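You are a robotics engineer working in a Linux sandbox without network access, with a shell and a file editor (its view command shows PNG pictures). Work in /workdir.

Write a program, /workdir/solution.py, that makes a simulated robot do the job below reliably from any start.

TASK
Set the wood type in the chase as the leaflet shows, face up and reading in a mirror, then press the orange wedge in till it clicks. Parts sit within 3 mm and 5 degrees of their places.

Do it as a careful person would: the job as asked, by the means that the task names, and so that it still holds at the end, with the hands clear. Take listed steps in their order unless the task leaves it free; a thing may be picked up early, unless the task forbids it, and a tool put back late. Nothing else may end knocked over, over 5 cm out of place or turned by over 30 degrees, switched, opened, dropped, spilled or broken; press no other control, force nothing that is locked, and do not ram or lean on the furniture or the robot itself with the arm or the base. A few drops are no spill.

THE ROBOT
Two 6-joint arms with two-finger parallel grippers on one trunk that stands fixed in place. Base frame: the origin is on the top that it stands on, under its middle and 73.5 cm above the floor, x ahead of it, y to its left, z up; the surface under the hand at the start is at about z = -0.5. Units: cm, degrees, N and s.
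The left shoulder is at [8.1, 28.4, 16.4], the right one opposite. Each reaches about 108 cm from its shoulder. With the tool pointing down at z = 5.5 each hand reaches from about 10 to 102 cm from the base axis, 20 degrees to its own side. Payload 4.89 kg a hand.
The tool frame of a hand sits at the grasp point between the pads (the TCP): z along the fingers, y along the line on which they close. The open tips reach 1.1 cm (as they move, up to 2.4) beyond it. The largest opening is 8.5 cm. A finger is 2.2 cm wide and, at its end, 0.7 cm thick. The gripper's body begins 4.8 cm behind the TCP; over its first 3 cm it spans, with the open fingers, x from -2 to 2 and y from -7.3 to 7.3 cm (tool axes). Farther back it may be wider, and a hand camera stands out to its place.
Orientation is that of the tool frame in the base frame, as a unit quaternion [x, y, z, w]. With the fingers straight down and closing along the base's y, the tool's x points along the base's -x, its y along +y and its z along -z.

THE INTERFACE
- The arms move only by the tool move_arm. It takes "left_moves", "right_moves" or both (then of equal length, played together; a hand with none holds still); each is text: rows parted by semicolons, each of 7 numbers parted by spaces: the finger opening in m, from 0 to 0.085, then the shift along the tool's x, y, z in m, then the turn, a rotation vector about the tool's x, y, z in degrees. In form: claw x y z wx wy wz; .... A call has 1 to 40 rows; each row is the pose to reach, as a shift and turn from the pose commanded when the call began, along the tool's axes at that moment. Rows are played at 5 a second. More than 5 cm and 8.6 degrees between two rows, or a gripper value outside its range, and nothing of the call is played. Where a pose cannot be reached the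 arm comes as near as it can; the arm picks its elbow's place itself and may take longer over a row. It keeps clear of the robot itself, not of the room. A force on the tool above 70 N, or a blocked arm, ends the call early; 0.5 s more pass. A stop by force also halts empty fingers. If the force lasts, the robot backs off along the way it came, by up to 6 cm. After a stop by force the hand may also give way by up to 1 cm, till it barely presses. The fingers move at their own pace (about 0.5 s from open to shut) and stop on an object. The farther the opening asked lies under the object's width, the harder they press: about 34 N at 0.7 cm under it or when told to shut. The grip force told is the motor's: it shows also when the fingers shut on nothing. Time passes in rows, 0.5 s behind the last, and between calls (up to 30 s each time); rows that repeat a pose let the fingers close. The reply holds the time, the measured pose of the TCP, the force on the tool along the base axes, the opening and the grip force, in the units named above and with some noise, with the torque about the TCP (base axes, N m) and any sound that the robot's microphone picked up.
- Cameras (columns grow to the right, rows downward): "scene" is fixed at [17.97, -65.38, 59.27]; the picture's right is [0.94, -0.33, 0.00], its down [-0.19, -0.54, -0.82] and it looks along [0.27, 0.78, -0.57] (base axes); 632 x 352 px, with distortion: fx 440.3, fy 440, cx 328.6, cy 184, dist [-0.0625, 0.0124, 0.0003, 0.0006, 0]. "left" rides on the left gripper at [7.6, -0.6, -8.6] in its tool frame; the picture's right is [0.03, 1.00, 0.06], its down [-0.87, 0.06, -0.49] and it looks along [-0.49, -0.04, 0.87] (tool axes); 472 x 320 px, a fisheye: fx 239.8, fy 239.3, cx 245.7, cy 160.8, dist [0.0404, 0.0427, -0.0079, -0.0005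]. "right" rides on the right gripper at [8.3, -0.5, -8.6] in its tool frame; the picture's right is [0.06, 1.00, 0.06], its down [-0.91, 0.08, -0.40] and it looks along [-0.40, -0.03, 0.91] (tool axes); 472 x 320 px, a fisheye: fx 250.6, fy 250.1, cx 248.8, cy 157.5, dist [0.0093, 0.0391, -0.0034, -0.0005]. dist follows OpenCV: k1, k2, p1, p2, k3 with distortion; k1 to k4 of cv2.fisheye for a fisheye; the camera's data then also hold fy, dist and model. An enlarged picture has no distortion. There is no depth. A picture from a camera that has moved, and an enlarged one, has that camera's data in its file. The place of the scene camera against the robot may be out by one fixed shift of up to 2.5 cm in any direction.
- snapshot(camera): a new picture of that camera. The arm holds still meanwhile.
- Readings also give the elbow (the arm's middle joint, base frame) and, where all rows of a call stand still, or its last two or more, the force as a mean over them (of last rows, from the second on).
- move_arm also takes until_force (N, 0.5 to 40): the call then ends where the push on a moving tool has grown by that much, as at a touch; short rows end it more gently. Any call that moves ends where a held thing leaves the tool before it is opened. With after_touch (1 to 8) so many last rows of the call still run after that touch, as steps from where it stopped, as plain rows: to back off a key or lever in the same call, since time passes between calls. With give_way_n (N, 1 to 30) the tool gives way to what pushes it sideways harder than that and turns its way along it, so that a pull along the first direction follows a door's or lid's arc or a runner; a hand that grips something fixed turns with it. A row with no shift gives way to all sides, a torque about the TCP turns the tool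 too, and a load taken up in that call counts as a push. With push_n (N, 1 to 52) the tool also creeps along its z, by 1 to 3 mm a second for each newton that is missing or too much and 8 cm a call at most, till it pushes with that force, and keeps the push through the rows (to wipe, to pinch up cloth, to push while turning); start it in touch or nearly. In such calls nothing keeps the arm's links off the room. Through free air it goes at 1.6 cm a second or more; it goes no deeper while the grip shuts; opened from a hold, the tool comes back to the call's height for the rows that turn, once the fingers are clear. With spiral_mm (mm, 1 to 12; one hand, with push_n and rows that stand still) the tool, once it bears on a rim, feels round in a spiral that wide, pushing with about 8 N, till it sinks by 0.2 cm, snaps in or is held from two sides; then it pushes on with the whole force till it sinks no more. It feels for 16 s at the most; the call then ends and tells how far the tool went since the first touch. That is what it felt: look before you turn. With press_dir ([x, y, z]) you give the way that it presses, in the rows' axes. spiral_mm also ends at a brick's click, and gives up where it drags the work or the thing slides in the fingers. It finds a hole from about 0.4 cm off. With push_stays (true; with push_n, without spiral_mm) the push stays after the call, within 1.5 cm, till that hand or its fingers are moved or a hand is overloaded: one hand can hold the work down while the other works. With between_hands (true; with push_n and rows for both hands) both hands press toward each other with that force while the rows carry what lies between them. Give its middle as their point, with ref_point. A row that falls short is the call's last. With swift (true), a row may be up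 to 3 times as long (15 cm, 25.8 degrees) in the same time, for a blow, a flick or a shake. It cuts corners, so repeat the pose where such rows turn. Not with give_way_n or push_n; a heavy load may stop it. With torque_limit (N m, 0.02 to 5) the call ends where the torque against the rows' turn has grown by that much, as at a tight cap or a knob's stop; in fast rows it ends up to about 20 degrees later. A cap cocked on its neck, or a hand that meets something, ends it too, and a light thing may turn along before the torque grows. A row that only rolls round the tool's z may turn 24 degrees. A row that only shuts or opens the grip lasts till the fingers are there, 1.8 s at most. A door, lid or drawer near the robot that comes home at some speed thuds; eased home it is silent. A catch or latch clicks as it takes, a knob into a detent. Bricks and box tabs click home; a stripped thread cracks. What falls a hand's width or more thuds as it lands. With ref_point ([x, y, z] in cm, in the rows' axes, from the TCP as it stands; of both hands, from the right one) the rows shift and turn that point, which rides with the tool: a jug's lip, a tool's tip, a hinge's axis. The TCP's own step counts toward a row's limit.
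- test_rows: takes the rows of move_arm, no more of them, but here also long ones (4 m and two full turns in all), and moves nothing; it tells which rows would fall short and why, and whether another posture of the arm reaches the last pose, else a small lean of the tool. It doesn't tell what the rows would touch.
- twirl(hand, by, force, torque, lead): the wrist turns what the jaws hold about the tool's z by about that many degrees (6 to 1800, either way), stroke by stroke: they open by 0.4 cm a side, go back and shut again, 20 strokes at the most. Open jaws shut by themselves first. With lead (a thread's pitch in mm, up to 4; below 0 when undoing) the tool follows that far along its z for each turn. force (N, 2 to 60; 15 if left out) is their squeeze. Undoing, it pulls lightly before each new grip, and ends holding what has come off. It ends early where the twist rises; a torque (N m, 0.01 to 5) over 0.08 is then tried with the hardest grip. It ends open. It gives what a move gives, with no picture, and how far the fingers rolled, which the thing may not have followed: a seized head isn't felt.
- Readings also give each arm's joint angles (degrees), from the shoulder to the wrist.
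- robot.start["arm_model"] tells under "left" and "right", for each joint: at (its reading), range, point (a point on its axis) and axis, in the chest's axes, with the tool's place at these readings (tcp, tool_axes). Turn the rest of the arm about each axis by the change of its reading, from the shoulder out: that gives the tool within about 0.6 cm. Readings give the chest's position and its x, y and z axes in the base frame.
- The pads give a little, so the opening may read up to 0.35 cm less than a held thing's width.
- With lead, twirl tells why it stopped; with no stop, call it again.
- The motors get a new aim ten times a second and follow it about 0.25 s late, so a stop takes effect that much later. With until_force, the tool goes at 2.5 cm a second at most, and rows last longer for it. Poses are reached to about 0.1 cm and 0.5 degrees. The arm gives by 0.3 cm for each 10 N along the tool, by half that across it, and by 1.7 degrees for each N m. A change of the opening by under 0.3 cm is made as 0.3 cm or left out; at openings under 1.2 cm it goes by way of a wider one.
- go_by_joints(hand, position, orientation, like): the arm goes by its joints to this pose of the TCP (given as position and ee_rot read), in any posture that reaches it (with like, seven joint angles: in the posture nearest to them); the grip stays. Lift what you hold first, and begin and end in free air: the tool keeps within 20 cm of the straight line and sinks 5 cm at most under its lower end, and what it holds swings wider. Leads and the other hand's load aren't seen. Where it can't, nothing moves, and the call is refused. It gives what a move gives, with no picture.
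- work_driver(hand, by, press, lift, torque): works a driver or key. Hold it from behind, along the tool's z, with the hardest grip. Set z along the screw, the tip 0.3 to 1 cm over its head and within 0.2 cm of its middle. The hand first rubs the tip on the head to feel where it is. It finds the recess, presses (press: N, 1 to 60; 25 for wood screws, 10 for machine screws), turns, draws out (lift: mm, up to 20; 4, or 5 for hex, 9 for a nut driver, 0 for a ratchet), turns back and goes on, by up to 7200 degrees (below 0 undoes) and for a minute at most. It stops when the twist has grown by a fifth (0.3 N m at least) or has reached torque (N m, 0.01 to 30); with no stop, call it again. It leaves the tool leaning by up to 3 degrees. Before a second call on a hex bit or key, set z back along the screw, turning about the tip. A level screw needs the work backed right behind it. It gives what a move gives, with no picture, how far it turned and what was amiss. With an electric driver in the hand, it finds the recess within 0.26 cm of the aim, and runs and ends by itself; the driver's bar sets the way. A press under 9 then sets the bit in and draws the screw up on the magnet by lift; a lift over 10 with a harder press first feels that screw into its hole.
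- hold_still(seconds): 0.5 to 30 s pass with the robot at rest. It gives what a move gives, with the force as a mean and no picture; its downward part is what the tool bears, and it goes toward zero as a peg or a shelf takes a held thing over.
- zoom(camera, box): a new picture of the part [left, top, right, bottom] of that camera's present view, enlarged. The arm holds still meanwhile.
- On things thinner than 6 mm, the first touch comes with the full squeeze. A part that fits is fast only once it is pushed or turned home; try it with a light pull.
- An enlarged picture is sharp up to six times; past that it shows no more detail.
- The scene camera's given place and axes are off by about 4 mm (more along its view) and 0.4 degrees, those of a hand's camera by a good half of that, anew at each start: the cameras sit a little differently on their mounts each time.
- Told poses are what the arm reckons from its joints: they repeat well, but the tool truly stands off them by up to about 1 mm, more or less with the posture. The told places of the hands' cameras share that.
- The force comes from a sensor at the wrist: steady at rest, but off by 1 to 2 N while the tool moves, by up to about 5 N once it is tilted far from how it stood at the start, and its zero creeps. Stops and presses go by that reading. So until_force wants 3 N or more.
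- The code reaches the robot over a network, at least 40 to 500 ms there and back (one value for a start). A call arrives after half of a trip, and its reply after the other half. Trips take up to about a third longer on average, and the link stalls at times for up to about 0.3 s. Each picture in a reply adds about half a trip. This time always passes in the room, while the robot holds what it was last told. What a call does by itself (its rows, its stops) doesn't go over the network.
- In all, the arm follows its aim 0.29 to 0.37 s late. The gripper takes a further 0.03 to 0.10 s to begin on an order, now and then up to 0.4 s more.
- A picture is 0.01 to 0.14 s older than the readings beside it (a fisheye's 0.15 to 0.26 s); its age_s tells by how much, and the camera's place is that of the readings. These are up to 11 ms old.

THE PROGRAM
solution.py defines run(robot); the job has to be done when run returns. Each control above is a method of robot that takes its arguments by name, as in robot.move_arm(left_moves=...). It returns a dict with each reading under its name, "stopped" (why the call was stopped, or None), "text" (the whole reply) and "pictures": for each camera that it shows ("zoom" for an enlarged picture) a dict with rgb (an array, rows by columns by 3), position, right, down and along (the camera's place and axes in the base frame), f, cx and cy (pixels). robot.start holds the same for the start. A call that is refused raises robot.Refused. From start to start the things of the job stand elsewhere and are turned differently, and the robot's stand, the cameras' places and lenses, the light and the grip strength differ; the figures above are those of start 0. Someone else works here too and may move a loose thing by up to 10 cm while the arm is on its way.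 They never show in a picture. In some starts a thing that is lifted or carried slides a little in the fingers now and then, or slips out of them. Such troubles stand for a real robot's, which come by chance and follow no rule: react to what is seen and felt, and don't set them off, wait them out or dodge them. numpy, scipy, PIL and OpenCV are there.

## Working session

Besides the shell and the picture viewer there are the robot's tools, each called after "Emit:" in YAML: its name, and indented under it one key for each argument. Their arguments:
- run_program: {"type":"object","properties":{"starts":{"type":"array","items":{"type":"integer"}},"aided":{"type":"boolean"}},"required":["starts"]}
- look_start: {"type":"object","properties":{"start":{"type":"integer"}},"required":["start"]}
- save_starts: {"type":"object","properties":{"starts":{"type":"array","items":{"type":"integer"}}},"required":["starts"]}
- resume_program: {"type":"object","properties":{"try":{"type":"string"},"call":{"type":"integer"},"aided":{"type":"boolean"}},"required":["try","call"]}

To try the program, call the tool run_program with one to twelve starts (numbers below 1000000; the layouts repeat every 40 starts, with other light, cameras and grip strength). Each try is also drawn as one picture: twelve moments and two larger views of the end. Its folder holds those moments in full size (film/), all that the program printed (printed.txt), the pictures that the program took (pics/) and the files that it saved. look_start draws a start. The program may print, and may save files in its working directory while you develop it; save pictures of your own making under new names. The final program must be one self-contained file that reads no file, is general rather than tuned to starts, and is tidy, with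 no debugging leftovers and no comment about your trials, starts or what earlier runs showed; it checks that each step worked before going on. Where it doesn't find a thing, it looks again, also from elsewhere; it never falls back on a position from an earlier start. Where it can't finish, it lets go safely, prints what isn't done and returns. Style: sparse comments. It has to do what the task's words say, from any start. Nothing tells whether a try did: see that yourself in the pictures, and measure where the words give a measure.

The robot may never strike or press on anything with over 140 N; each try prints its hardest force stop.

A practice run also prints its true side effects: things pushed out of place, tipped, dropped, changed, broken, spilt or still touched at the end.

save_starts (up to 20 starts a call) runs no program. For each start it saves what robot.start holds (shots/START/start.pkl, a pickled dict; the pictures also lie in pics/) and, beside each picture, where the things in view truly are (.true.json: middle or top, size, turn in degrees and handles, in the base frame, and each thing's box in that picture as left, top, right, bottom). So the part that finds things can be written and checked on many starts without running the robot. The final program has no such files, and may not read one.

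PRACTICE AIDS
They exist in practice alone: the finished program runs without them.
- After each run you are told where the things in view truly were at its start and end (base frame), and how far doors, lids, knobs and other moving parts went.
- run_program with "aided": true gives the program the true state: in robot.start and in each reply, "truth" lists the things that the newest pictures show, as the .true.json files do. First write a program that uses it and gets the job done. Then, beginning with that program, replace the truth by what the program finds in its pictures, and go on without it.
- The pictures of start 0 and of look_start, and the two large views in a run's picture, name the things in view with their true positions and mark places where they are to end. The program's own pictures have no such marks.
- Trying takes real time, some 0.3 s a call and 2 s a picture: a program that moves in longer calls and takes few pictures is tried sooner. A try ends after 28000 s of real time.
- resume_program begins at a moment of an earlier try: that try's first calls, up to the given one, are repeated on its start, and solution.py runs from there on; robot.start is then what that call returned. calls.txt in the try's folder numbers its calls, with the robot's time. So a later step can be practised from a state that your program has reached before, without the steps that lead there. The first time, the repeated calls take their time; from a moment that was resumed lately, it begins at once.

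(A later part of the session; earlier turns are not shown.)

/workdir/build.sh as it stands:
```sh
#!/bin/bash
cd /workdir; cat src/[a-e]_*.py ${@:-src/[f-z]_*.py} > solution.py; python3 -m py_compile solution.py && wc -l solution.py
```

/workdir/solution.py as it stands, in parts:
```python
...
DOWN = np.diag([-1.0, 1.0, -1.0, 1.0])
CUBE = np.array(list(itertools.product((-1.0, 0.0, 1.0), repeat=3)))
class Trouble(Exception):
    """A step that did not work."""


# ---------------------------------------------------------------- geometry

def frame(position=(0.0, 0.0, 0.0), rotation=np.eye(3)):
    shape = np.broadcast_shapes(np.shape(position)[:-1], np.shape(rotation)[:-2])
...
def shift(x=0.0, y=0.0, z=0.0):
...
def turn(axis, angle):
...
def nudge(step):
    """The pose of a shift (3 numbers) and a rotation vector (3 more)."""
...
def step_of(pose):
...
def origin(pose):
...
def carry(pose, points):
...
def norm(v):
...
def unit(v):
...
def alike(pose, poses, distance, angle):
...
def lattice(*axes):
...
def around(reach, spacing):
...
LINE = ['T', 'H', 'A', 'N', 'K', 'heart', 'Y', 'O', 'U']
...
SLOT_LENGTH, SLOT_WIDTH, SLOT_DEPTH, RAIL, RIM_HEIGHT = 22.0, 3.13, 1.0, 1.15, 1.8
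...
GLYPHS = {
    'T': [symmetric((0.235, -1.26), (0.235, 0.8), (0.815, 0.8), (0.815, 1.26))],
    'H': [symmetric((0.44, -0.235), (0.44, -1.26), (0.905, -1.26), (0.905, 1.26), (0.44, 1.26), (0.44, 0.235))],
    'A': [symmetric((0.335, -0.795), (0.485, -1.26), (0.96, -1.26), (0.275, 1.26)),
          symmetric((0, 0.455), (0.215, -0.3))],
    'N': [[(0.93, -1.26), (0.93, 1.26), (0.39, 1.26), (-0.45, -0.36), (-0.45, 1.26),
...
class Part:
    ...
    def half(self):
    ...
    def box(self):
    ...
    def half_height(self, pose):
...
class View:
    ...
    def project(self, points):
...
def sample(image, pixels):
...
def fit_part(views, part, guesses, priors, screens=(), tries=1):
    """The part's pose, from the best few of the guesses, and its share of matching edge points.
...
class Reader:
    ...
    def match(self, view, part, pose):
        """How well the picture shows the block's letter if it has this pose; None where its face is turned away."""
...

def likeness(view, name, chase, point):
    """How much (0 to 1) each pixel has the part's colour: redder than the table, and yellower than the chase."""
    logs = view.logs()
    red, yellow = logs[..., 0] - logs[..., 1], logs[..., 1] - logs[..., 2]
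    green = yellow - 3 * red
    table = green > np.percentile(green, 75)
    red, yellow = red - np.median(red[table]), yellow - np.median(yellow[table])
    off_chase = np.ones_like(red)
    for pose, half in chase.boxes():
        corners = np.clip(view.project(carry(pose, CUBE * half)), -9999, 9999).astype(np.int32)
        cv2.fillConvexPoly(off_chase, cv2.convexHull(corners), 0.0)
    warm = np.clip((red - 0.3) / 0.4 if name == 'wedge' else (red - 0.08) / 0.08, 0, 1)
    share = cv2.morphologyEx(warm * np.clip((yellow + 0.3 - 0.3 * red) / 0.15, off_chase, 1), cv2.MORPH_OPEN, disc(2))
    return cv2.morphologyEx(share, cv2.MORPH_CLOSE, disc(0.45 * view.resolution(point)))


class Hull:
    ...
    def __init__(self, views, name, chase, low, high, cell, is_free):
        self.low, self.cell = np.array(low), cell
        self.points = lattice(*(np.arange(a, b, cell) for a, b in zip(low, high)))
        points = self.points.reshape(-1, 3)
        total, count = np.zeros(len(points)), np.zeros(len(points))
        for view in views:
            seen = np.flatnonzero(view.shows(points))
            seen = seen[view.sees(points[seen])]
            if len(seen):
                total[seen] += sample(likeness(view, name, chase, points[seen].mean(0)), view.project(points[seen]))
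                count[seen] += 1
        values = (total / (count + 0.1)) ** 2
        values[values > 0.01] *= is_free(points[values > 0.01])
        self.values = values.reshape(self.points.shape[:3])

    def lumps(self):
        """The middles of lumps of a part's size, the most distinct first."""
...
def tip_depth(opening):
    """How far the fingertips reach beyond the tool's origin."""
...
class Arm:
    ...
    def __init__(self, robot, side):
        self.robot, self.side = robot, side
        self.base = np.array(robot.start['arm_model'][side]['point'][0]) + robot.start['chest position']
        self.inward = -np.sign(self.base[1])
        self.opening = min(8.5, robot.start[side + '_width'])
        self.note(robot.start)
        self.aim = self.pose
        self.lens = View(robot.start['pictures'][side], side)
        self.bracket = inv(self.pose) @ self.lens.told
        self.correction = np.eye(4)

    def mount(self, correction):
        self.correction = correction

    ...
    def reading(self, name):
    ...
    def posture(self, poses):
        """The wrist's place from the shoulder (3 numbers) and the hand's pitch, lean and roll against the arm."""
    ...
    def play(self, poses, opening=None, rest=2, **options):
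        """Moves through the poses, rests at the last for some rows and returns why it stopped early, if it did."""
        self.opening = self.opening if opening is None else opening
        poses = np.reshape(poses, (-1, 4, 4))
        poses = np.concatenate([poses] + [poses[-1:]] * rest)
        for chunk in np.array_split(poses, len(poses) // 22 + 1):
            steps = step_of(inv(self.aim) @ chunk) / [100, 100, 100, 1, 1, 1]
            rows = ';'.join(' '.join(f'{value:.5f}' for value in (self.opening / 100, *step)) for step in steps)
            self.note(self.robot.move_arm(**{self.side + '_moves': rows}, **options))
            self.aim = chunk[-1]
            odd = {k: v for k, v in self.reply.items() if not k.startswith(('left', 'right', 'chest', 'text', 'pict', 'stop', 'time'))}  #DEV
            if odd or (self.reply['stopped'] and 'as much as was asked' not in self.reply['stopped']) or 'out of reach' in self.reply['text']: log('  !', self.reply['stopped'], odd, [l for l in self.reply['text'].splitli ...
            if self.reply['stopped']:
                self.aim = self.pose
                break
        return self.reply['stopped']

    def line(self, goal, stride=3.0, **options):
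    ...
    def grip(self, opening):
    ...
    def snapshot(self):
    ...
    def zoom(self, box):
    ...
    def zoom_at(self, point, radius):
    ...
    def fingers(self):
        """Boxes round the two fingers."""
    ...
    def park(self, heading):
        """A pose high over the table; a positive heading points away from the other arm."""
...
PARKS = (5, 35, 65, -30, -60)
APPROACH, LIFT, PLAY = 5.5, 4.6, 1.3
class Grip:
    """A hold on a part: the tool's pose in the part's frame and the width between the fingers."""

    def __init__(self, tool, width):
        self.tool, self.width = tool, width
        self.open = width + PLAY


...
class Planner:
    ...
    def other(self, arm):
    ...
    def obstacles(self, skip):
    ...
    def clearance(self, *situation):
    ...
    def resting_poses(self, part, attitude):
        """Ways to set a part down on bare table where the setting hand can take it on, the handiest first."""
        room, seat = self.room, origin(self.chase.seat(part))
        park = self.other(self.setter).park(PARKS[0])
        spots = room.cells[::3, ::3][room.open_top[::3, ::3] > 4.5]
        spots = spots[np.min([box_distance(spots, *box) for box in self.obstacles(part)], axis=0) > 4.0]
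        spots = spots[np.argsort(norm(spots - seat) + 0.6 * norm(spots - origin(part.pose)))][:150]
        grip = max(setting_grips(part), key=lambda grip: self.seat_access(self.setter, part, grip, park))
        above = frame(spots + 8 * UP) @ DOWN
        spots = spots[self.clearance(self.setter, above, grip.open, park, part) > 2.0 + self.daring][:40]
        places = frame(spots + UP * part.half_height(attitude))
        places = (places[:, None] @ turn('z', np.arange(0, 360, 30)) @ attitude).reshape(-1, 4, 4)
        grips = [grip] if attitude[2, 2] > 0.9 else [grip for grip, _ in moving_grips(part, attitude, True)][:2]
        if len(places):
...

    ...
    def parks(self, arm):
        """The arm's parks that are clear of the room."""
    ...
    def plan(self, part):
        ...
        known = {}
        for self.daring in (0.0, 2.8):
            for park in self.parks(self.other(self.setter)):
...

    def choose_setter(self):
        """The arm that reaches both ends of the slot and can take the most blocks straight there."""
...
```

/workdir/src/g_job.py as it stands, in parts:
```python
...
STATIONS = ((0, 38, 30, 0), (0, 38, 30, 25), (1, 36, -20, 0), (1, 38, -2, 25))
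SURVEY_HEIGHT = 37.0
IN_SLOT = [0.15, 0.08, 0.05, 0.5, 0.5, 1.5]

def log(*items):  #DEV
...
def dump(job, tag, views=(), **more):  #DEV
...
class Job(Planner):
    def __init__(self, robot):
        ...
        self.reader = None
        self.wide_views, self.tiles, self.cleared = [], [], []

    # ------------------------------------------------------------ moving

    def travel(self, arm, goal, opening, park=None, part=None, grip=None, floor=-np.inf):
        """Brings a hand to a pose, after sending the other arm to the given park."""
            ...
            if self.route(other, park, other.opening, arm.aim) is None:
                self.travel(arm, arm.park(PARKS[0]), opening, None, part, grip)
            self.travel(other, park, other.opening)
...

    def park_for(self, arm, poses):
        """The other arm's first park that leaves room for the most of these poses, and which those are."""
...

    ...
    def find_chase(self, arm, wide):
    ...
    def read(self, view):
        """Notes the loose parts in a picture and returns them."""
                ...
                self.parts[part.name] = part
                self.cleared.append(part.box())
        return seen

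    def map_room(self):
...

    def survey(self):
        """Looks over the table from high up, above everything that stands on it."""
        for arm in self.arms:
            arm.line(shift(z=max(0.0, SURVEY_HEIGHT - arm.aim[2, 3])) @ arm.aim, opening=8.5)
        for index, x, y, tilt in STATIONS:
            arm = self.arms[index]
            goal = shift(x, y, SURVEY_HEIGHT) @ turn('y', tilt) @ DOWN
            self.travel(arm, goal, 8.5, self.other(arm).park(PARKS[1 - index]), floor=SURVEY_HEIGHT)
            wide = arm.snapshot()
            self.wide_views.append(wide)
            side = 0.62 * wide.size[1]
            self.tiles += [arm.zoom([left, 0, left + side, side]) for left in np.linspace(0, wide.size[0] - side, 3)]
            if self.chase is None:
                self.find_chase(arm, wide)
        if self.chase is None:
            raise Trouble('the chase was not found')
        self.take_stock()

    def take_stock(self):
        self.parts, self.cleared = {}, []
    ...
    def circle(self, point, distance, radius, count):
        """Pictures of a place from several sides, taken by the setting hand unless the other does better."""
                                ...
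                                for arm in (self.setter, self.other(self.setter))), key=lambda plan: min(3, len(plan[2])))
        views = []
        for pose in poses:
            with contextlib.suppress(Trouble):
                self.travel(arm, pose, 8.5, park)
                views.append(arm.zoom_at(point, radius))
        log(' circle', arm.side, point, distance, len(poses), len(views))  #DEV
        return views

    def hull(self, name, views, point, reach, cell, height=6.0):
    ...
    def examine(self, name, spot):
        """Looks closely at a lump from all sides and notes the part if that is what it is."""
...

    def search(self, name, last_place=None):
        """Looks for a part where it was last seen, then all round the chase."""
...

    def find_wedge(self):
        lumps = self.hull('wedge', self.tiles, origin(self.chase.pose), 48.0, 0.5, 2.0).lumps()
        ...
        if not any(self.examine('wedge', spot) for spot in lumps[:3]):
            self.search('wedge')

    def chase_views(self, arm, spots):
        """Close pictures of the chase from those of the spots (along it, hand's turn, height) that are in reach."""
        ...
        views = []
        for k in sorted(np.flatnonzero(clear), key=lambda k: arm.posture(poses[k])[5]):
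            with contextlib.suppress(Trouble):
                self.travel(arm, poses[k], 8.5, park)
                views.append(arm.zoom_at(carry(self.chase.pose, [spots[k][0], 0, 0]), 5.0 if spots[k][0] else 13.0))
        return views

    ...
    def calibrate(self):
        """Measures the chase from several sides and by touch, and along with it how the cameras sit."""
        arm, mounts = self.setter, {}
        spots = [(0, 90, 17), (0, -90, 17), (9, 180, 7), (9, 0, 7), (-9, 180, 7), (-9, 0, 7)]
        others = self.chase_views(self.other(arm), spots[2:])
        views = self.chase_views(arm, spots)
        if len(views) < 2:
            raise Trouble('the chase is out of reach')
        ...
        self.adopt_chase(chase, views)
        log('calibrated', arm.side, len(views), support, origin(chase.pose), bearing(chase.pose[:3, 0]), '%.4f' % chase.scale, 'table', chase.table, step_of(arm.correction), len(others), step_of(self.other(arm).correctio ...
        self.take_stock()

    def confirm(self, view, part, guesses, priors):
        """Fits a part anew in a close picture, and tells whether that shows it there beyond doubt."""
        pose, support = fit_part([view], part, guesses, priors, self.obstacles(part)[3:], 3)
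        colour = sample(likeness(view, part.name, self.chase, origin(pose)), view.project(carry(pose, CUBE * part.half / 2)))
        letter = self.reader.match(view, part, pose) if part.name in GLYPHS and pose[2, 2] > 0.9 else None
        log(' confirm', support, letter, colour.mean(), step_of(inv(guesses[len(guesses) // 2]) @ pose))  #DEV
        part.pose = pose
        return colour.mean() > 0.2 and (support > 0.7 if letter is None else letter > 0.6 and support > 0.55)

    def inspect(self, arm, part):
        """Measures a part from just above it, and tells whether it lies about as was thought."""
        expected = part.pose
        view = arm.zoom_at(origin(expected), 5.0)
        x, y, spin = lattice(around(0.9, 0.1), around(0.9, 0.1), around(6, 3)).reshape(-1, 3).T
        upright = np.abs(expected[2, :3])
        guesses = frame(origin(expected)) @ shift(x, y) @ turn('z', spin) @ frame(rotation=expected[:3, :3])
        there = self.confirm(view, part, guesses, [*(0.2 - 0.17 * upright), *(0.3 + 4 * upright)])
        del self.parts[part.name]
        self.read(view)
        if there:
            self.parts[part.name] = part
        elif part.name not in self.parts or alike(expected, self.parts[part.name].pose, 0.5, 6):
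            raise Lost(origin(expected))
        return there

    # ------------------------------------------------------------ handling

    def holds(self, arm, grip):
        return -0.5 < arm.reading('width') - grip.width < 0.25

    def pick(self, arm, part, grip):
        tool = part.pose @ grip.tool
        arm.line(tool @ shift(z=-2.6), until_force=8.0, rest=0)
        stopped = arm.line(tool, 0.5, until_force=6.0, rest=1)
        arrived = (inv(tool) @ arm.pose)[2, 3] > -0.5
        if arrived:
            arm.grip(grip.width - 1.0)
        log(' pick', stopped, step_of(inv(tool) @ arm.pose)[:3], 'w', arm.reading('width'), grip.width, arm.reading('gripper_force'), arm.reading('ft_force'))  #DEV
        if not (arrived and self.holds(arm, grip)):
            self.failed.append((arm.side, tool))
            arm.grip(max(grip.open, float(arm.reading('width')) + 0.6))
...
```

View /workdir/v/a.png

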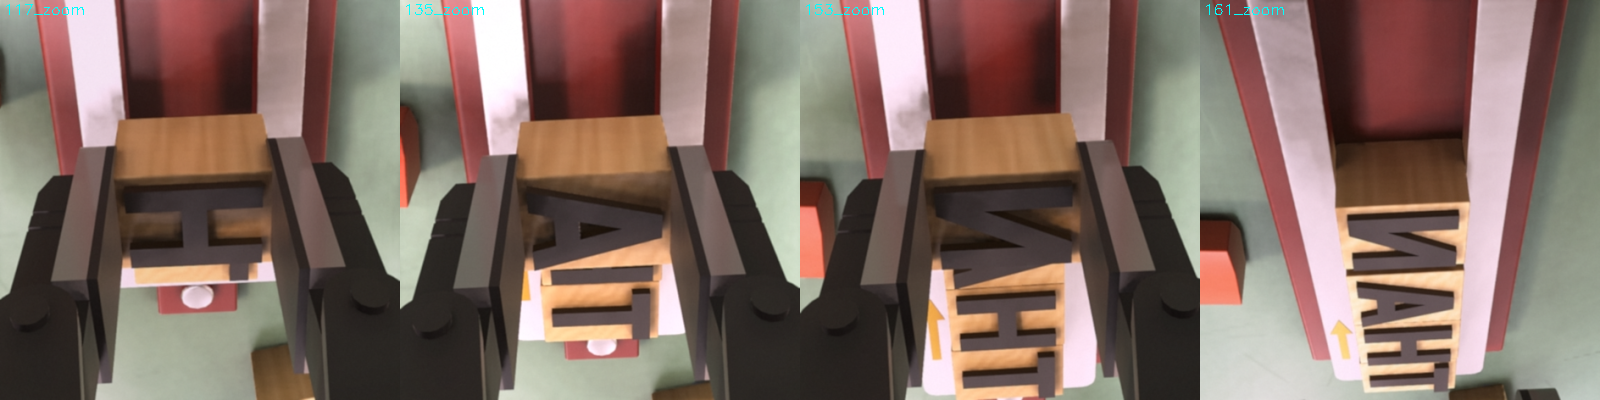

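```bash
cd /workdir && cp -r src src_v2 && python3 - <<'EOF'
import re
def sub(p,a,b):
    s=open(p).read(); assert s.count(a)==1,(p,a,s.count(a)); open(p,'w').write(s.replace(a,b))
def between(p,a,b,new):
    s=open(p).read(); i=s.index(a); k=s.index(b,i) if b else len(s); open(p,'w').write(s[:i]+new+s[k:])
A,B,C,D,E,F,G=[f'src/{n}.py' for n in 'a_geom b_parts c_see d_room e_arm f_plan g_job'.split()]
sub(A,'''    """A step that did not work."""
''','''    """A step that did not work."""


class Lost(Trouble):
    """A part is not where it was thought to be."""
''')
sub(E,'''        self.correction = np.eye(4)

    def mount''','''        self.correction = np.eye(4)
        self.clicked = False

    def mount''')
sub(E,'''            self.aim = chunk[-1]
''','''            self.aim = chunk[-1]
            self.clicked |= any(word in str(self.reply.get('heard')) for word in ('click', 'snap'))
''')
sub(F,'''    """A hold on a part: the tool's pose in the part's frame and the width between the fingers."""

    def __init__(self, tool, width):
        self.tool, self.width = tool, width
        self.open = width + PLAY
''','''    """A hold on a part: the tool's pose in the part's frame, as planned and as measured, and the width held."""

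    def __init__(self, tool, width):
        self.planned = self.tool = tool
        self.width, self.open = width, width + PLAY
''')
sub(F,'''        spots = spots[np.argsort(norm(spots - seat)''','''        for _, tool in self.failed:
            spots = spots[norm(spots - origin(tool)) > 7.0]
        spots = spots[np.argsort(norm(spots - seat)''')
sub(F,'''        for self.daring in (0.0, 2.8):''','''        for self.daring, self.failed in ((0.0, self.failed), (2.8, self.failed), (2.8, [])):''')
sub(G,'''        self.wide_views, self.tiles, self.cleared = [], [], []
''','''        self.wide_views, self.tiles, self.cleared = [], [], []
        self.last_places = {}
''')
sub(G,'''self.travel(arm, arm.park(PARKS[0]), opening, None, part, grip)''','''self.travel(arm, self.parks(arm)[0], opening, None, part, grip)''')
sub(G,'''    def park_for(self''','''    def back_off(self):
        """Raises whichever hand is down among the parts."""
        for arm in self.arms:
            rise = self.chase.table + 9.0 - arm.aim[2, 3]
            if rise > 0:
                arm.line(shift(z=rise) @ arm.aim, 1.5)

    def park_for(self''')
between(G,'    def survey(self):','    def take_stock','''    def survey(self):
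        """Looks over the table from high up, above everything that stands on it. Yields enlarged pictures."""
        for arm in self.arms if self.room is None else []:
            arm.line(shift(z=max(0.0, SURVEY_HEIGHT - arm.aim[2, 3])) @ arm.aim, opening=8.5)
        for index, x, y, tilt in STATIONS:
            arm = self.arms[index]
            goal = shift(x, y, SURVEY_HEIGHT) @ turn('y', tilt) @ DOWN
            with contextlib.suppress(Trouble):
                self.travel(arm, goal, 8.5, self.other(arm).park(PARKS[1 - index]), floor=SURVEY_HEIGHT)
            wide = arm.snapshot()
            self.wide_views.append(wide)
            side = 0.62 * wide.size[1]
            yield from (arm.zoom([left, 0, left + side, side]) for left in np.linspace(0, wide.size[0] - side, 3))
            if self.chase is None:
                self.find_chase(arm, wide)

''')
between(G,'    def search(self','    def find_wedge','''    def search(self, name):
        """Looks for a part where it was last seen, then from high up, then all round the chase."""
        log('search', name, self.last_places.get(name))  #DEV
        places = [carry(self.chase.pose, [x, y, 0.0]) for y in (-14, 14) for x in (-28, 28, -10, 10)]
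        places += [carry(self.chase.pose, [x, y, 0.0]) for x, y in ((38, 0), (-38, 0), (0, 0), (15, -28), (-15, -28))]
        if name in self.last_places:
            last = np.array([*self.last_places[name][:2], self.chase.table + 1.0])
            places = [last, None] + sorted(places, key=lambda place: norm(place - last))
        for place in places:
            views = list(self.survey()) if place is None else self.circle(place, 32.0, 13.0, 3)
            dump(self, 'search', views, name=name, spot=place)  #DEV
            for view in views:
                self.read(view)
            if name in self.parts and self.parts[name].score < 0.78:
                self.examine(name, origin(self.parts.pop(name).pose))
            if name not in self.parts and place is not None:
                any(self.examine(name, spot) for spot in self.hull(name, views, place, 13.0, 0.4).lumps()[:2])
            if name in self.parts:
                return self.map_room()
        raise Trouble(f'the {name} block was not found')

''')
sub(G,'''            self.cleared.append(part.box())
            self.map_room()
        return name in self.parts''','''            self.cleared.append(part.box())
        return name in self.parts''')
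sub(G,'''            self.search('wedge')
''','''            self.search('wedge')
        self.map_room()
''')
sub(G,'''        views = []
        for k in sorted(np.flatnonzero(clear), key=lambda k: arm.posture(poses[k])[5]):
            with contextlib.suppress(Trouble):
                self.travel(arm, poses[k], 8.5, park)
                views.append(arm.zoom_at(carry(self.chase.pose, [spots[k][0], 0, 0]), 5.0 if spots[k][0] else 13.0))
        return views
''','''        for k in sorted(np.flatnonzero(clear), key=lambda k: arm.posture(poses[k])[5]):
            with contextlib.suppress(Trouble):
                self.travel(arm, poses[k], 8.5, park)
                yield arm.zoom_at(carry(self.chase.pose, [spots[k][0], 0, 0]), 5.0 if spots[k][2] < 10 else 13.0)
''')
sub(G,'''        spots = [(0, 90, 17), (0, -90, 17), (9, 180, 7), (9, 0, 7), (-9, 180, 7), (-9, 0, 7)]
        others = self.chase_views(self.other(arm), spots[2:])
        views = self.chase_views(arm, spots)
''','''        others = list(self.chase_views(self.other(arm), END_VIEWS))
        views = list(self.chase_views(arm, WHOLE_VIEWS + END_VIEWS))
''')
sub(G,'''IN_SLOT =''','''WHOLE_VIEWS = [(0, 90, 17), (0, -90, 17)]
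END_VIEWS = [(9, 180, 7), (9, 0, 7), (-9, 180, 7), (-9, 0, 7)]
MOST_PUSH = 56.0
IN_SLOT =''')
sub(G,'''step_of(self.other(arm).correction))  #DEV
        self.take_stock()
''','''step_of(self.other(arm).correction))  #DEV
        self.take_stock()
        dump(self, 'stock', self.tiles + self.wide_views)  #DEV
''')
between(G,'    def confirm(self',None,'''    def confirm(self, view, part, guesses, priors):
        """Fits a part anew in a close picture, and tells whether that shows it there beyond doubt."""
        pose, support = fit_part([view], part, guesses, priors, self.obstacles(part)[3:], 3)
        colour = sample(likeness(view, False, self.chase, origin(pose)), view.project(carry(pose, CUBE * part.half / 2)))
        letter = self.reader.match(view, part, pose) if part.name in GLYPHS and pose[2, 2] > 0.9 else None
        log(' confirm', part.name, support, letter, colour.mean().item(), step_of(inv(guesses[len(guesses) // 2]) @ pose))  #DEV
        if part.name == 'wedge': log('  flipped', fit_part([view], part, (pose @ turn('x', 180))[None], priors, self.obstacles(part)[3:])[1])  #DEV
        there = colour.mean() > 0.2 and (support > 0.7 if letter is None else letter > 0.6 and support > 0.55)
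        if not there: dump(self, 'confirm', [view], part=part.name, guesses=guesses, priors=priors)  #DEV
        if there:
            part.pose = pose
        return there

    def inspect(self, arm, part):
        """Measures a part from just above it, and tells whether it lies about as was thought."""
        expected = part.pose
        view = arm.zoom_at(origin(expected), 5.0)
        x, y, spin = lattice(around(0.9, 0.1), around(0.9, 0.1), around(6, 3)).reshape(-1, 3).T
        upright = np.abs(expected[2, :3])
        guesses = frame(origin(expected)) @ shift(x, y) @ turn('z', spin) @ frame(rotation=expected[:3, :3])
        there = self.confirm(view, part, guesses, [*(0.2 - 0.17 * upright), *(0.3 + 4 * upright)])
        del self.parts[part.name]
        self.read(view)
        if there:
            self.parts[part.name] = part
        elif part.name not in self.parts or alike(expected, self.parts[part.name].pose, 0.5, 6):
            raise Lost('it was not where it had been')
        return there

    def shows_seated(self, view, part):
        seat = self.chase.seat(part)
        return self.confirm(view, part, seat @ shift(around(0.8, 0.05)), IN_SLOT) and alike(seat, part.pose, 0.4, 4.0)

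    def unseated(self, names):
        """Those of the parts that no picture of the chase shows in their seats."""
        spots = WHOLE_VIEWS
        for _ in range(2):
            for view in self.chase_views(self.setter, spots):
                names = [name for name in names if not self.shows_seated(view, self.parts[name])]
                if not names:
                    return []
            seats = [inv(self.chase.pose) @ self.chase.seat(self.parts[name]) for name in names]
            spots = [(seat[0, 3], spin, 7) for seat in seats for spin in (0, 90, 180, -90)]
        return names

    # ------------------------------------------------------------ handling

    def holds(self, arm, grip):
        return -0.5 < arm.reading('width') - grip.width < 0.25

    def check_hold(self, arm, grip):
        if not self.holds(arm, grip):
            raise Lost('it left the fingers')

    def pick(self, arm, part, grip):
        tool = part.pose @ grip.tool
        arm.line(tool @ shift(z=-2.6), until_force=8.0, rest=0)
        arm.line(tool, 0.5, until_force=6.0, rest=1)
        arrived = (inv(tool) @ arm.pose)[2, 3] > -0.5
        if arrived:
            arm.grip(grip.width - 1.0)
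        log(' pick', step_of(inv(tool) @ arm.pose)[:3], 'w', arm.reading('width'), grip.width, arm.reading('gripper_force'), arm.reading('ft_force'))  #DEV
        if not (arrived and self.holds(arm, grip)):
            arm.grip(max(grip.open, float(arm.reading('width')) + 0.6))
            arm.line(tool @ shift(z=-APPROACH))
            raise Trouble('it was not gripped')
        grip.tool = grip.tool @ frame(origin(inv(tool) @ arm.pose) * [1, 0, 1])

    def measure_hold(self, arm, part, grip):
        """Finds in a picture how the part sits in the fingers now."""
        self.check_hold(arm, grip)
        pose = arm.pose @ inv(grip.tool)
        view = arm.zoom_at(origin(pose), 3.8)
        across = np.abs(np.round(grip.tool[:3, 1]))
        sideways = unit(np.cross(arm.pose[:3, 1], origin(pose) - view.eye))
        slips = lattice(around(1.2, 0.08), around(30, 3)).reshape(-1, 2)
        guesses = frame(slips[:, :1] * sideways) @ pose @ nudge(slips[:, 1:] * np.r_[0, 0, 0, across])
        seen, support = fit_part([view], part, pose[None], [*(0.1 - 0.04 * across), *(0.5 + across)])
        slid, rival = fit_part([view], part, guesses, [*(0.3 - 0.24 * across), *(0.5 + 2.5 * across)], tries=8)
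        log(' hold', support, step_of(inv(pose) @ seen), 'rival', rival, step_of(inv(pose) @ slid), 'SLID' * (rival > max(0.6, support + 0.1)))  #DEV
        if support < 0.8 or rival > support + 0.06: dump(self, 'hold', [view], part=part.name, pose=pose, seen=seen, slid=slid, side=arm.side, grip=grip.__dict__)  #DEV
        if max(support, rival) > 0.6:
            grip.tool = inv(slid if rival > support + 0.1 else seen) @ arm.pose

    def let_go(self, arm):
        arm.grip(float(arm.reading('width')) + 0.9)
        arm.line(shift(z=LIFT + 1.0) @ arm.aim, 1.5)

    def put_down(self, arm, part, grip, place):
        """Sets the held part down, as near to level as the hand has room for."""
        self.travel(arm, shift(z=LIFT) @ place @ grip.planned, arm.opening, None, part, grip)
        self.measure_hold(arm, part, grip)
        lean = step_of(grip.planned @ inv(grip.tool)) * [0, 0, 0, 1, 1, 1]
        poses = place @ nudge(np.linspace(0, 1, 9)[:, None] * lean)
        tools = shift(z=part.half_height(poses) - part.half_height(place)) @ poses @ grip.tool
        tool = tools[np.argmax(np.minimum(self.clearance(arm, tools, grip.open, self.other(arm).aim, part), 0.2))]
        arm.line(shift(z=1.0) @ tool, 0.5, until_force=6.0, rest=0)
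        arm.line(shift(z=-0.6) @ tool, 0.2, until_force=3.0)
        log(' put', step_of(inv(place) @ arm.pose @ inv(grip.tool)), arm.reading('ft_force'))  #DEV
        if arm.pose[2, 3] > tool[2, 3] + 0.3:
            arm.line(shift(z=-0.6) @ tool, 0.2, until_force=4.0)
        self.check_hold(arm, grip)
        if arm.pose[2, 3] > tool[2, 3] + 0.8:
            self.failed.append((arm.side, tool))
            raise Trouble('there was no room to set it down')
        part.pose = place
        self.cleared.append(part.box())
        self.let_go(arm)

    def insert(self, arm, part, grip):
        """Lowers the held part into the slot, a little short of the line, and slides it up to the line."""
        depth, seat = SLOT_DEPTH * part.scale, self.chase.seat(part)
        hemmed_in = any(other.seated and (inv(seat) @ other.pose)[0, 3] < 0 for other in self.parts.values())
        gap = 0.0 if part.name == 'wedge' else 0.12 if hemmed_in else 0.7

        def tool_at(height):
            return seat @ shift(-gap, 0, height) @ grip.tool

        def offset():
            return origin(inv(seat) @ arm.pose @ inv(grip.tool))

        self.travel(arm, tool_at(LIFT - 0.8), arm.opening, None, part, grip)
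        for feeling in (False, True):
            arm.line(tool_at(depth + 1.4), 0.5, until_force=6.0)
            self.measure_hold(arm, part, grip)
            if not alike(inv(grip.planned), inv(grip.tool), 0.6, 8.0):
                raise Trouble('it slid in the fingers')
            arm.line(tool_at(depth + 0.3), 0.5, until_force=6.0)
            hover = offset()  #DEV
            arm.line(tool_at(0.15), 0.15, until_force=4.0)
            log(' down', hover, offset(), arm.reading('ft_force'), 'RIM' * (offset()[2] > depth - 0.4))  #DEV
            self.check_hold(arm, grip)
            if feeling and offset()[2] > depth - 0.4:
                arm.play(arm.aim, push_n=6.0, spiral_mm=3.0)
                log(' spiral', offset(), arm.reading('ft_force'))  #DEV
                arm.aim = arm.pose
                arm.line(shift(z=0.15 - offset()[2]) @ arm.aim, 0.15, until_force=4.0)
            if offset()[2] < depth - 0.4:
                break
        else:
            raise Trouble('it did not go into the chase')
        if gap:
            arm.line(frame(seat[:3, 0] * (0.6 - offset()[0])) @ arm.aim, 0.12, until_force=4.0)
        slide = offset()  #DEV
        arm.line(shift(z=-0.7) @ arm.aim, 0.1, until_force=3.0)
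        log(' slide', slide, 'floor', offset())  #DEV
        self.check_hold(arm, grip)
        part.pose = seat
        self.let_go(arm)

    def give_back(self, arm, part, grip):
        """After a move that failed, puts the part back where it was taken, or else straight down."""
        arm.grip(arm.opening)
        self.check_hold(arm, grip)
        try:
            self.back_off()
            self.put_down(arm, part, grip, part.pose)
        except Trouble as trouble:
            if self.holds(arm, grip):
                arm.line(shift(z=self.chase.table - arm.aim[2, 3]) @ arm.aim, 0.4, until_force=4.0)
                self.let_go(arm)
            raise Lost(trouble) from trouble

    def advance(self, part, arm, park, grip, place):
        """One move of a part on its way to its seat."""
        log(part.name, arm.side, 'seat' if place is None else origin(place), 'at', origin(part.pose), 'tilt', np.degrees(np.arccos(min(1, -(part.pose @ grip.tool)[2, 2]))), 'dare', self.daring, 't', arm.reply['time_s'])  #DEV
        self.last_places[part.name] = origin(part.pose)
        try:
            self.travel(arm, part.pose @ grip.tool @ shift(z=-APPROACH), grip.open, park)
            if not self.inspect(arm, part):
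                return
            self.pick(arm, part, grip)
        except Trouble:
            self.failed.append((arm.side, part.pose @ grip.tool))
            raise
        try:
            arm.line(shift(z=LIFT) @ arm.aim, 1.2, rest=0)
            self.check_hold(arm, grip)
            if place is None:
                self.insert(arm, part, grip)
            else:
                self.put_down(arm, part, grip, place)
        except Trouble:
            self.give_back(arm, part, grip)
            raise
        finally:
            self.last_places[part.name] = origin(arm.pose)
        if place is None:
            part.seated = self.shows_seated(arm.zoom_at(origin(part.pose), 4.6), part) or not self.unseated([part.name])

    def set_part(self, name):
        reason, self.failed = 'it took too many moves', []
        for _ in range(14):
            if name not in self.parts:
                self.search(name)
            part = self.parts[name]
            if part.seated:
                return
            plan = self.plan(part)
            try:
                self.advance(part, *plan)
            except Trouble as trouble:
                log('LOST' if isinstance(trouble, Lost) else 'TROUBLE', name, trouble)  #DEV
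                reason = trouble
                self.back_off()
                if isinstance(trouble, Lost):
                    self.parts.pop(name, None)
        raise Trouble(f'the {name} block could not be set: {reason}')

    def set_line(self):
        astray = LINE
        for _ in range(3):
            for name in astray:
                self.set_part(name)
            astray = self.unseated(LINE)
            log('line check', astray)  #DEV
            if not astray:
                return
            for name in astray:
                self.parts[name].seated = False
        raise Trouble('the line does not stay in place')

    def press_wedge(self):
        """Presses on the wedge with the shut fingers, harder and harder till it clicks."""
        arm, wedge = self.setter, self.parts['wedge']
        tools = wedge.pose @ shift(wedge.half[0] - 1.3, 0, wedge.half[2] + tip_depth(0)) @ turn('z', np.array([0, 180])) @ DOWN
        tool = tools[np.argmax(tools[:, :3, 0] @ arm.aim[:3, 0])]
        for _ in range(3):
            arm.line(shift(z=2.0) @ tool, opening=0.0, rest=3)
            arm.line(shift(z=-0.6) @ tool, 0.2, until_force=3.0)
            for _ in range(14):
                arm.line(shift(z=-0.2) @ arm.aim)
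                log(' press', origin(inv(tool) @ arm.pose), arm.reading('ft_force'), arm.clicked)  #DEV
                if arm.clicked or arm.reading('ft_force')[2] > MOST_PUSH or arm.pose[2, 3] < tool[2, 3] - 0.6:
                    break
            arm.line(shift(z=4.0) @ tool, 1.5)
            if arm.clicked:
                return
        raise Trouble('the wedge did not click')

    def work(self):
        self.tiles = list(self.survey())
        if self.chase is None:
            raise Trouble('the chase was not found')
        self.take_stock()
        self.choose_setter()
        self.calibrate()
        for name in LINE:
            if name not in self.parts:
                self.search(name)
        self.find_wedge()
        self.set_line()
        self.setter.clicked = False
        self.set_part('wedge')
        self.press_wedge()
        astray = self.unseated(LINE + ['wedge'])
        log('FINAL', astray, [np.round(origin(inv(self.chase.seat(p)) @ p.pose)[0], 2).item() for p in map(self.parts.get, LINE + ['wedge'])])  #DEV
        if astray:
            raise Trouble('out of place after locking: ' + ', '.join(astray))

    def withdraw(self):
        if self.setter is not None:
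            self.back_off()
            with contextlib.suppress(Trouble):
                self.travel(self.setter, self.parks(self.setter)[0], 8.5)


def run(robot):
    job = Job(robot)
    try:
        job.work()
        print('The line is set and the wedge has clicked in.')
    except (Trouble, robot.Refused) as trouble:
        waiting = [name for name in LINE + ['wedge'] if name not in job.parts or not job.parts[name].seated]
        print(f'Not done: {trouble}. Not set: {", ".join(waiting) or "nothing"}.')
    job.withdraw()
''')
sub(C,'''def likeness(view, name, chase, point):
    """How much (0 to 1) each pixel has the part's colour''','''def likeness(view, orange, chase, point):
    """How much (0 to 1) each pixel has a part's colour''')
sub(C,"(red - 0.3) / 0.4 if name == 'wedge' else","(red - 0.3) / 0.4 if orange else")
sub(C,"likeness(view, name, chase, points","likeness(view, name == 'wedge', chase, points")
open('ed.py','w').write('''def sub(p,a,b):
    s=open(p).read(); assert s.count(a)==1,(p,a,s.count(a)); open(p,'w').write(s.replace(a,b))
def between(p,a,b,new):
    s=open(p).read(); i=s.index(a); k=s.index(b,i) if b else len(s); open(p,'w').write(s[:i]+new+s[k:])
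A,B,C,D,E,F,G=[f'/workdir/src/{n}.py' for n in 'a_geom b_parts c_see d_room e_arm f_plan g_job'.split()]
''')
EOF
sed -i "s/'SLID' \* (rival > max(0.6, support + 0.1))/'SLID' * bool(rival > max(0.6, support + 0.1))/; s/'RIM' \* (offset/'RIM' * bool(offset/" src/g_job.py; ./build.sh; python3 -m pyflakes solution.py 2>&1 | head
```

```text
1613 solution.py
python3.13: No module named pyflakes
```

Emit:
run_program:
  starts: [0,1,2,4]

```text
start 0: the program ran to its end; ended at 599 s after 282 calls; force stops 0; side effects: none; picture: runs/019_start0/film.png
truly, at the start (base frame, cm): letter t type block middle [18.0, 9.9, 0.7], turned 50.0 degrees; letter h type block middle [20.0, 1.0, 0.7], turned -100.0 degrees; letter a type block middle [30.5, 28.2, 0.7], turned -50.0 degrees; letter n type block middle [34.4, -16.6, 0.7], turned 19.0 degrees; letter k type block middle [36.4, -5.6, 0.7], turned 14.0 degrees; heart type block middle [28.3, -15.8, 0.7], turned 62.0 degrees; letter y type block middle [26.9, 21.3, 0.7], turned -56.0 degrees; letter o type block middle [19.5, 22.8, 0.7], turned -113.0 degrees; letter u type block middle [45.3, -16.1, 0.7], turned 36.0 degrees; lock wedge middle [43.6, 14.4, 0.3], turned -39.0 degrees; type leaflet middle [61.7, 0.0, 11.8], turned -87.0 degrees; letter l type block middle [41.3, -27.3, 0.6], turned -107.0 degrees; letter e type block middle [40.3, 30.1, 0.7], turned -54.0 degrees; yellow ribbon spool middle [35.2, -33.7, 3.5], turned 119.0 degrees; blue ribbon spool middle [37.8, -38.3, 3.3], turned -61.0 degrees; spool rest middle [38.0, -38.6, 0.5], turned -61.0 degrees
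truly, at the end (base frame, cm): letter t type block middle [29.8, -6.8, 1.5], turned -91.0 degrees; letter h type block middle [29.9, -4.7, 1.5], turned 89.0 degrees; letter a type block middle [29.9, -2.5, 1.5], turned -91.0 degrees; letter n type block middle [30.0, -0.2, 1.5], turned -91.0 degrees; letter k type block middle [30.0, 2.0, 1.5], turned -91.0 degrees; heart type block middle [30.1, 4.5, 1.5], turned -91.0 degrees; letter y type block middle [30.1, 6.9, 1.5], turned -91.0 degrees; letter o type block middle [30.2, 9.1, 1.5], turned 89.0 degrees; letter u type block middle [30.2, 11.3, 1.5], turned -91.0 degrees; lock wedge middle [30.3, 13.3, 1.4], turned -92.0 degrees
The line is set and the wedge has clicked in.

start 1: the program ran to its end; ended at 630 s after 306 calls; force stops 0; side effects: none; picture: runs/019_start1/film.png
truly, at the start (base frame, cm): letter t type block middle [24.8, 30.3, 0.1], turned 73.0 degrees; letter h type block middle [22.3, -8.9, 0.1], turned 130.0 degrees; letter a type block middle [15.3, 13.0, 0.1], turned -55.0 degrees; letter n type block middle [18.0, -6.4, 0.1], turned 130.0 degrees; letter k type block middle [41.4, -2.2, 0.1], turned 22.0 degrees; heart type block middle [39.7, -14.3, 0.1], turned -143.0 degrees; letter y type block middle [11.9, 17.3, 0.1], turned -122.0 degrees; letter o type block middle [11.7, -7.4, 0.1], turned 72.0 degrees; letter u type block middle [21.6, 40.4, 0.1], turned -156.0 degrees; lock wedge middle [31.2, 18.4, -0.2], turned -48.0 degrees; type leaflet middle [56.8, -5.2, 12.5], turned -85.0 degrees; letter e type block middle [32.9, 38.7, 0.3], turned -74.0 degrees; letter l type block middle [35.4, -25.0, 0.3], turned -106.0 degrees
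truly, at the end (base frame, cm): letter t type block middle [25.7, -3.4, 0.9], turned -88.0 degrees; letter h type block middle [25.7, -1.4, 0.9], turned -88.0 degrees; letter a type block middle [25.6, 0.7, 0.9], turned -88.0 degrees; letter n type block middle [25.5, 2.8, 0.9], turned -88.0 degrees; letter k type block middle [25.5, 4.8, 0.9], turned -88.0 degrees; heart type block middle [25.4, 7.1, 0.9], turned -88.0 degrees; letter y type block middle [25.3, 9.3, 0.9], turned -88.0 degrees; letter o type block middle [25.2, 11.4, 0.9], turned -88.0 degrees; letter u type block middle [25.1, 13.5, 0.9], turned -88.0 degrees; lock wedge middle [25.1, 15.2, 0.9], turned -88.0 degrees
The line is set and the wedge has clicked in.

start 2: the program ran to its end; ended at 635 s after 262 calls; force stops 0; side effects: none; picture: runs/019_start2/film.png
truly, at the start (base frame, cm): letter t type block middle [33.2, 12.6, 0.8], turned 7.0 degrees; letter h type block middle [37.9, 6.7, 0.8], turned -115.0 degrees; letter a type block middle [22.0, -11.8, 0.8], turned 111.0 degrees; letter n type block middle [35.3, 29.6, 0.8], turned -34.0 degrees; letter k type block middle [44.0, 1.8, 0.8], turned -4.0 degrees; heart type block middle [36.0, -3.0, 0.8], turned 51.0 degrees; letter y type block middle [39.1, -10.1, 0.8], turned -86.0 degrees; letter o type block middle [32.3, 20.1, 0.8], turned 175.0 degrees; letter u type block middle [28.8, -10.6, 0.8], turned -145.0 degrees; lock wedge middle [31.8, -15.8, 0.4], turned -29.0 degrees; type leaflet middle [60.0, 12.1, 13.8], turned -82.0 degrees; dispenser leaflet middle [68.7, -52.3, 13.8], turned -82.0 degrees; blue ribbon spool middle [48.1, -35.5, 2.9], turned 76.0 degrees; yellow ribbon spool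 middle [49.6, -29.7, 3.1], turned -104.0 degrees; red ribbon spool middle [46.5, -41.8, 3.1], turned 74.0 degrees; spool rest middle [48.0, -35.9, 0.5], turned -104.0 degrees
truly, at the end (base frame, cm): letter t type block middle [29.8, -2.7, 1.7], turned -82.0 degrees; letter h type block middle [29.5, -0.5, 1.7], turned 98.0 degrees; letter a type block middle [29.3, 1.9, 1.7], turned -82.0 degrees; letter n type block middle [28.9, 4.3, 1.7], turned 98.0 degrees; letter k type block middle [28.6, 6.7, 1.7], turned -82.0 degrees; heart type block middle [28.2, 9.3, 1.7], turned -82.0 degrees; letter y type block middle [27.9, 11.8, 1.7], turned -82.0 degrees; letter o type block middle [27.6, 14.2, 1.7], turned -82.0 degrees; letter u type block middle [27.2, 16.5, 1.7], turned -82.0 degrees; lock wedge middle [27.0, 18.7, 1.7], turned 98.0 degrees
The line is set and the wedge has clicked in.

start 4: the program ran to its end; ended at 915 s after 414 calls; force stops 0; side effects: none; picture: runs/019_start4/film.png
truly, at the start (base frame, cm): letter t type block middle [5.9, 13.1, 0.4], turned 31.0 degrees; letter h type block middle [19.4, 17.2, 0.4], turned -128.0 degrees; letter a type block middle [40.8, 38.6, 0.4], turned -121.0 degrees; letter n type block middle [33.2, -2.9, 0.4], turned -35.0 degrees; letter k type block middle [43.7, 15.5, 0.4], turned 114.0 degrees; heart type block middle [25.9, 20.2, 0.4], turned 115.0 degrees; letter y type block middle [40.4, 21.9, 0.4], turned 66.0 degrees; letter o type block middle [16.3, 39.2, 0.4], turned 95.0 degrees; letter u type block middle [8.6, -12.1, 0.4], turned -132.0 degrees; lock wedge middle [21.0, -1.9, 0.0], turned 166.0 degrees; type leaflet middle [61.2, 17.6, 13.3],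 turned -95.0 degrees; letter e type block middle [41.5, 49.6, 0.2], turned 96.0 degrees; letter l type block middle [42.7, -11.7, 0.7], turned -119.0 degrees; yellow ribbon spool middle [41.7, -22.2, 2.3], turned 54.0 degrees; dispenser cheek middle [27.3, -18.0, 3.2], turned 15.0 degrees
truly, at the end (base frame, cm): letter t type block middle [31.4, 9.1, 1.2], turned -95.0 degrees; letter h type block middle [31.5, 11.2, 1.2], turned 85.0 degrees; letter a type block middle [31.8, 13.5, 1.2], turned -95.0 degrees; letter n type block middle [32.0, 15.8, 1.2], turned 85.0 degrees; letter k type block middle [32.2, 18.1, 1.2], turned -95.0 degrees; heart type block middle [32.4, 20.6, 1.2], turned -95.0 degrees; letter y type block middle [32.6, 23.0, 1.2], turned -95.0 degrees; letter o type block middle [32.8, 25.3, 1.2], turned -95.0 degrees; letter u type block middle [33.0, 27.6, 1.2], turned -95.0 degrees; lock wedge middle [33.2, 29.6, 1.3], turned -94.0 degrees; type leaflet middle [64.0, 17.9, 13.3], turned -101.0 degrees; letter e type block middle [41.5, 49.6, 0.2], turned 96.0 degrees; letter l type block middle [42.7, -11.7, 0.7], turned -119.0 degrees; dispenser cheek middle [27.3, -18.0, 3.2], turned 15.0 degrees; slotted rack middle [24.6, -18.8, 0.0], turned -75.0 degrees; dispenser cheek middle [21.9, -19.5, 3.2], turned 15.0 degrees
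Not done: the wedge did not click. Not set: nothing.
```

```bash
cd /workdir && cat > lg.py <<'EOF'
import sys,glob,re
def nums(l): return [float(x) for x in re.findall(r'-?\d+\.?\d*',l)]
for d in sorted(glob.glob(f'/workdir/runs/{sys.argv[1]}*'),key=lambda d:int(d.split('start')[1])):
    L=open(d+'/log.txt').read().splitlines(); out=[]; press=[]; cur=''
    for l in L:
        w=l.split()
        if len(w)>2 and w[1] in('left','right') and ' at ' in l:
            cur=w[0]
            if w[2]!='seat' and cur!='wedge' or 'dare 0.0' not in l: out.append(f"{cur}:{w[1][0]}{'S' if w[2]=='seat' else 'R'}{float(w[w.index('tilt')+1]):.0f}"+'!'*('dare 0.0' not in l))
        elif l.startswith('calibrated'): out.append(f'{w[1]} {w[2]} {w[3]}')
        elif l.startswith(('LOST','TROUBLE','NOROUTE','SHORT','DROPPED')): out.append(l[:75].replace('it was not where it had been','moved'))
        elif l.startswith('search'): out.append('search '+w[1])
        elif l.startswith(' circle') and w[-2]!=w[-1]: out.append(f'circle {w[-1]}/{w[-2]}')
        elif l.startswith(' examine'): out.append(f'ex {w[1]} {w[5]}'+(' up'+l.split('up')[1] if w[1]!='wedge' and 'up' in l else ''))
        elif l.startswith(' hold') and ('SLID' in l or nums(l)[0]<0.75): n=nums(l); out.append(f"hold {cur} {n[0]}/{n[7]}"+(f' SLID {n[8:14]}' if 'SLID' in l else ''))
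        elif 'RIM' in l or l.startswith(' spiral'): out.append(cur+l[:7]+str(nums(l)[-6:-3]))
        elif l.startswith(' put') and abs(nums(l)[2])>0.3: out.append(cur+l[:50])
        elif l.startswith('  flipped') and nums(l)[0]>conf-0.05 and cur=='wedge' and not seated: out.append(f'flip {conf}/{nums(l)[0]}')
        elif l.startswith('  !') and 'snap' not in l: out.append(cur+l[2:150])
        elif l.startswith('line check') and '[]' not in l: out.append(l)
        elif l.startswith(' press'): press.append(nums(l)[5])
        elif l.startswith('FINAL'): out.append(l[:l.index(']')+1]+f' {min(nums(l))}..{max(nums(l))}')
        if l.startswith(' confirm'): conf=nums(l)[0]
        seated = l.startswith(' slide') or (l.startswith(' ') and globals().get('seated',False))
    print(d.split('/')[-1],'|'.join(out),'press',press and max(press))
EOF
python3 lg.py 019; sed -n '/^wedge [lr][ei]/,$p' runs/019_start4/log.txt | cut -c1-150 | head -34
```

```text
019_start0 left 6 1.0|ex wedge 0.81|LOST Y moved|search Y|O:lR15|FINAL [] -0.16..-0.02 press 20.8
019_start1 right 6 0.92|ex wedge 0.86|U:rR40|hold wedge 0.77/0.9 SLID [-0.35, -0.05, -0.23, 0.22, 0.77, 0.16]|hold wedge 0.74/0.9 SLID [-0.36, -0.02, -0.03, -0.27, 1.74, -0.05]|FINAL [] -0.16..0.01 press 48.6
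019_start2 left 6 0.94|ex wedge 0.65|hold wedge 0.69/0.84 SLID [-0.25, -0.01, 0.38, 0.12, -1.64, -0.08]|wedge down [[-0.19, -0.03, 0.69]|FINAL [] -0.21..-0.06 press 15.6
019_start4 left 6 0.92|ex wedge 0.0|ex wedge 0.0|search wedge|ex wedge 0.72|O:lR50!|O! None {} ["left hand out of reach, approached as far as the arm can: row 2 (row 2: the arm would meet the robot's body; short by 0.7 cm and 0.0 deg|SHORT left None [25.08, 21.4, 3.42] [25.11, 21.41, 6.54] ight_width: 8.53|O! None {} ["left hand out of reach, approached as far as the arm can: row 11 (row 11: the arm would meet the robot's body; short by 0.9 cm and 5.0 d|SHORT left None [18.15, 38.58, 6.79] [18.15, 39.46, 6.58] 1]|LOST O the left arm did not get through|search O|O:lR40!|U:lR28|LOST wedge moved|search wedge|ex wedge 0.82|wedge! None {} ['left hand out of reach, approached as far as the arm can: row 2 (row 2: joint 6 at its end (1 is at the shoulder); short by 1.4 cm and 8|wedge! None {} ['left hand out of reach, approached as far as the arm can: row 3 (row 3: joint 6 at its end (1 is at the shoulder); short by 3.8 cm and 6|SHORT left None [32.3, 20.12, 19.2] [48.01, 32.23, 54.21] ] press 1.3
wedge left [42.0, 23.0, 0.35] at [21.05, -1.81, 0.04] tilt 45.07 dare 0.0 t 697.8
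 confirm wedge 0.69 None 1.0 [0.0, -0.04, 0.11, 0.18, -0.34, -0.0]
  flipped 0.54
LOST wedge it was not where it had been
search wedge [21.05, -1.81, 0.04]
 circle left [21.05, -1.81, 0.17] 32.0 3 3
 circle left [21.25, -1.21, 0.17] 21.0 4 4
 examine wedge [21.25, -1.21, 0.17] 0.82 [21.05, -1.82, -0.0] up [1.0, 0.0, 0.0]
wedge left [42.0, 23.0, 0.35] at [21.05, -1.82, -0.0] tilt 44.77 dare 0.0 t 760.1
 confirm wedge 1.0 None 1.0 [0.01, 0.01, 0.03, 0.1, -0.29, 0.13]
  flipped 0.61
 pick [-0.01, -0.04, 0.01] w 3.1 3.08 31.6 [0.3, 0.7, -0.9]
 hold 1.0 [-0.01, 0.03, -0.07, 0.03, 0.03, 0.28] rival 1.0 [-0.51, 0.03, -0.14, -0.03, 23.75, 0.31] 
 put [-0.04, -0.01, -0.02, 0.04, -0.08, 0.2] [-1.1, 0.9, 2.8]
wedge left seat at [42.0, 23.0, 0.35] tilt 0.0 dare 0.0 t 801.0
 confirm wedge 1.0 None 1.0 [0.04, 0.01, -0.02, -0.03, -0.58, 0.28]
  flipped 0.47
 pick [-0.0, 0.05, 0.0] w 3.1 3.08 33.4 [0.9, 0.5, 1.1]
 hold 0.91 [0.09, 0.01, -0.18, -0.02, -0.09, 0.05] rival 0.91 [0.13, -0.01, -0.24, -0.01, 0.09, 0.03] 
 down [0.03, -0.02, 1.33] [0.03, 0.01, 0.22] [0.0, -1.6, 1.5] 
 slide [0.03, 0.01, 0.22] floor [0.04, -0.02, 0.17]
 confirm wedge 0.68 None 1.0 [-0.02, 0.0, 0.07, -0.02, -0.2, 0.57]
  flipped 0.38
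 confirm wedge 0.86 None 1.0 [-0.09, -0.06, -0.0, -0.16, -0.28, 0.58]
  flipped 0.64
  ! None {} ['left hand out of reach, approached as far as the arm can: row 2 (row 2: joint 6 at its end (1 is at the shoulder); short by 1.4 cm and 8
 press [10.16, 0.12, -9.46] [0.2, 0.8, 0.6] False
 press [10.15, 0.12, -9.28] [-0.1, -0.2, 0.4] False
 press [10.16, 0.11, -9.06] [0.9, 0.6, 0.3] False
 press [10.16, 0.12, -8.86] [0.4, 0.4, -0.2] False
 press [10.16, 0.11, -8.66] [0.0, 0.4, 0.4] False
 press [10.17, 0.1, -8.45] [0.9, 0.8, 0.4] False
 press [10.16, 0.1, -8.23] [0.8, 0.8, 0.2] False
 press [10.15, 0.11, -8.05] [0.5, 0.5, 0.2] False
```

View /workdir/runs/019_start4/film.png

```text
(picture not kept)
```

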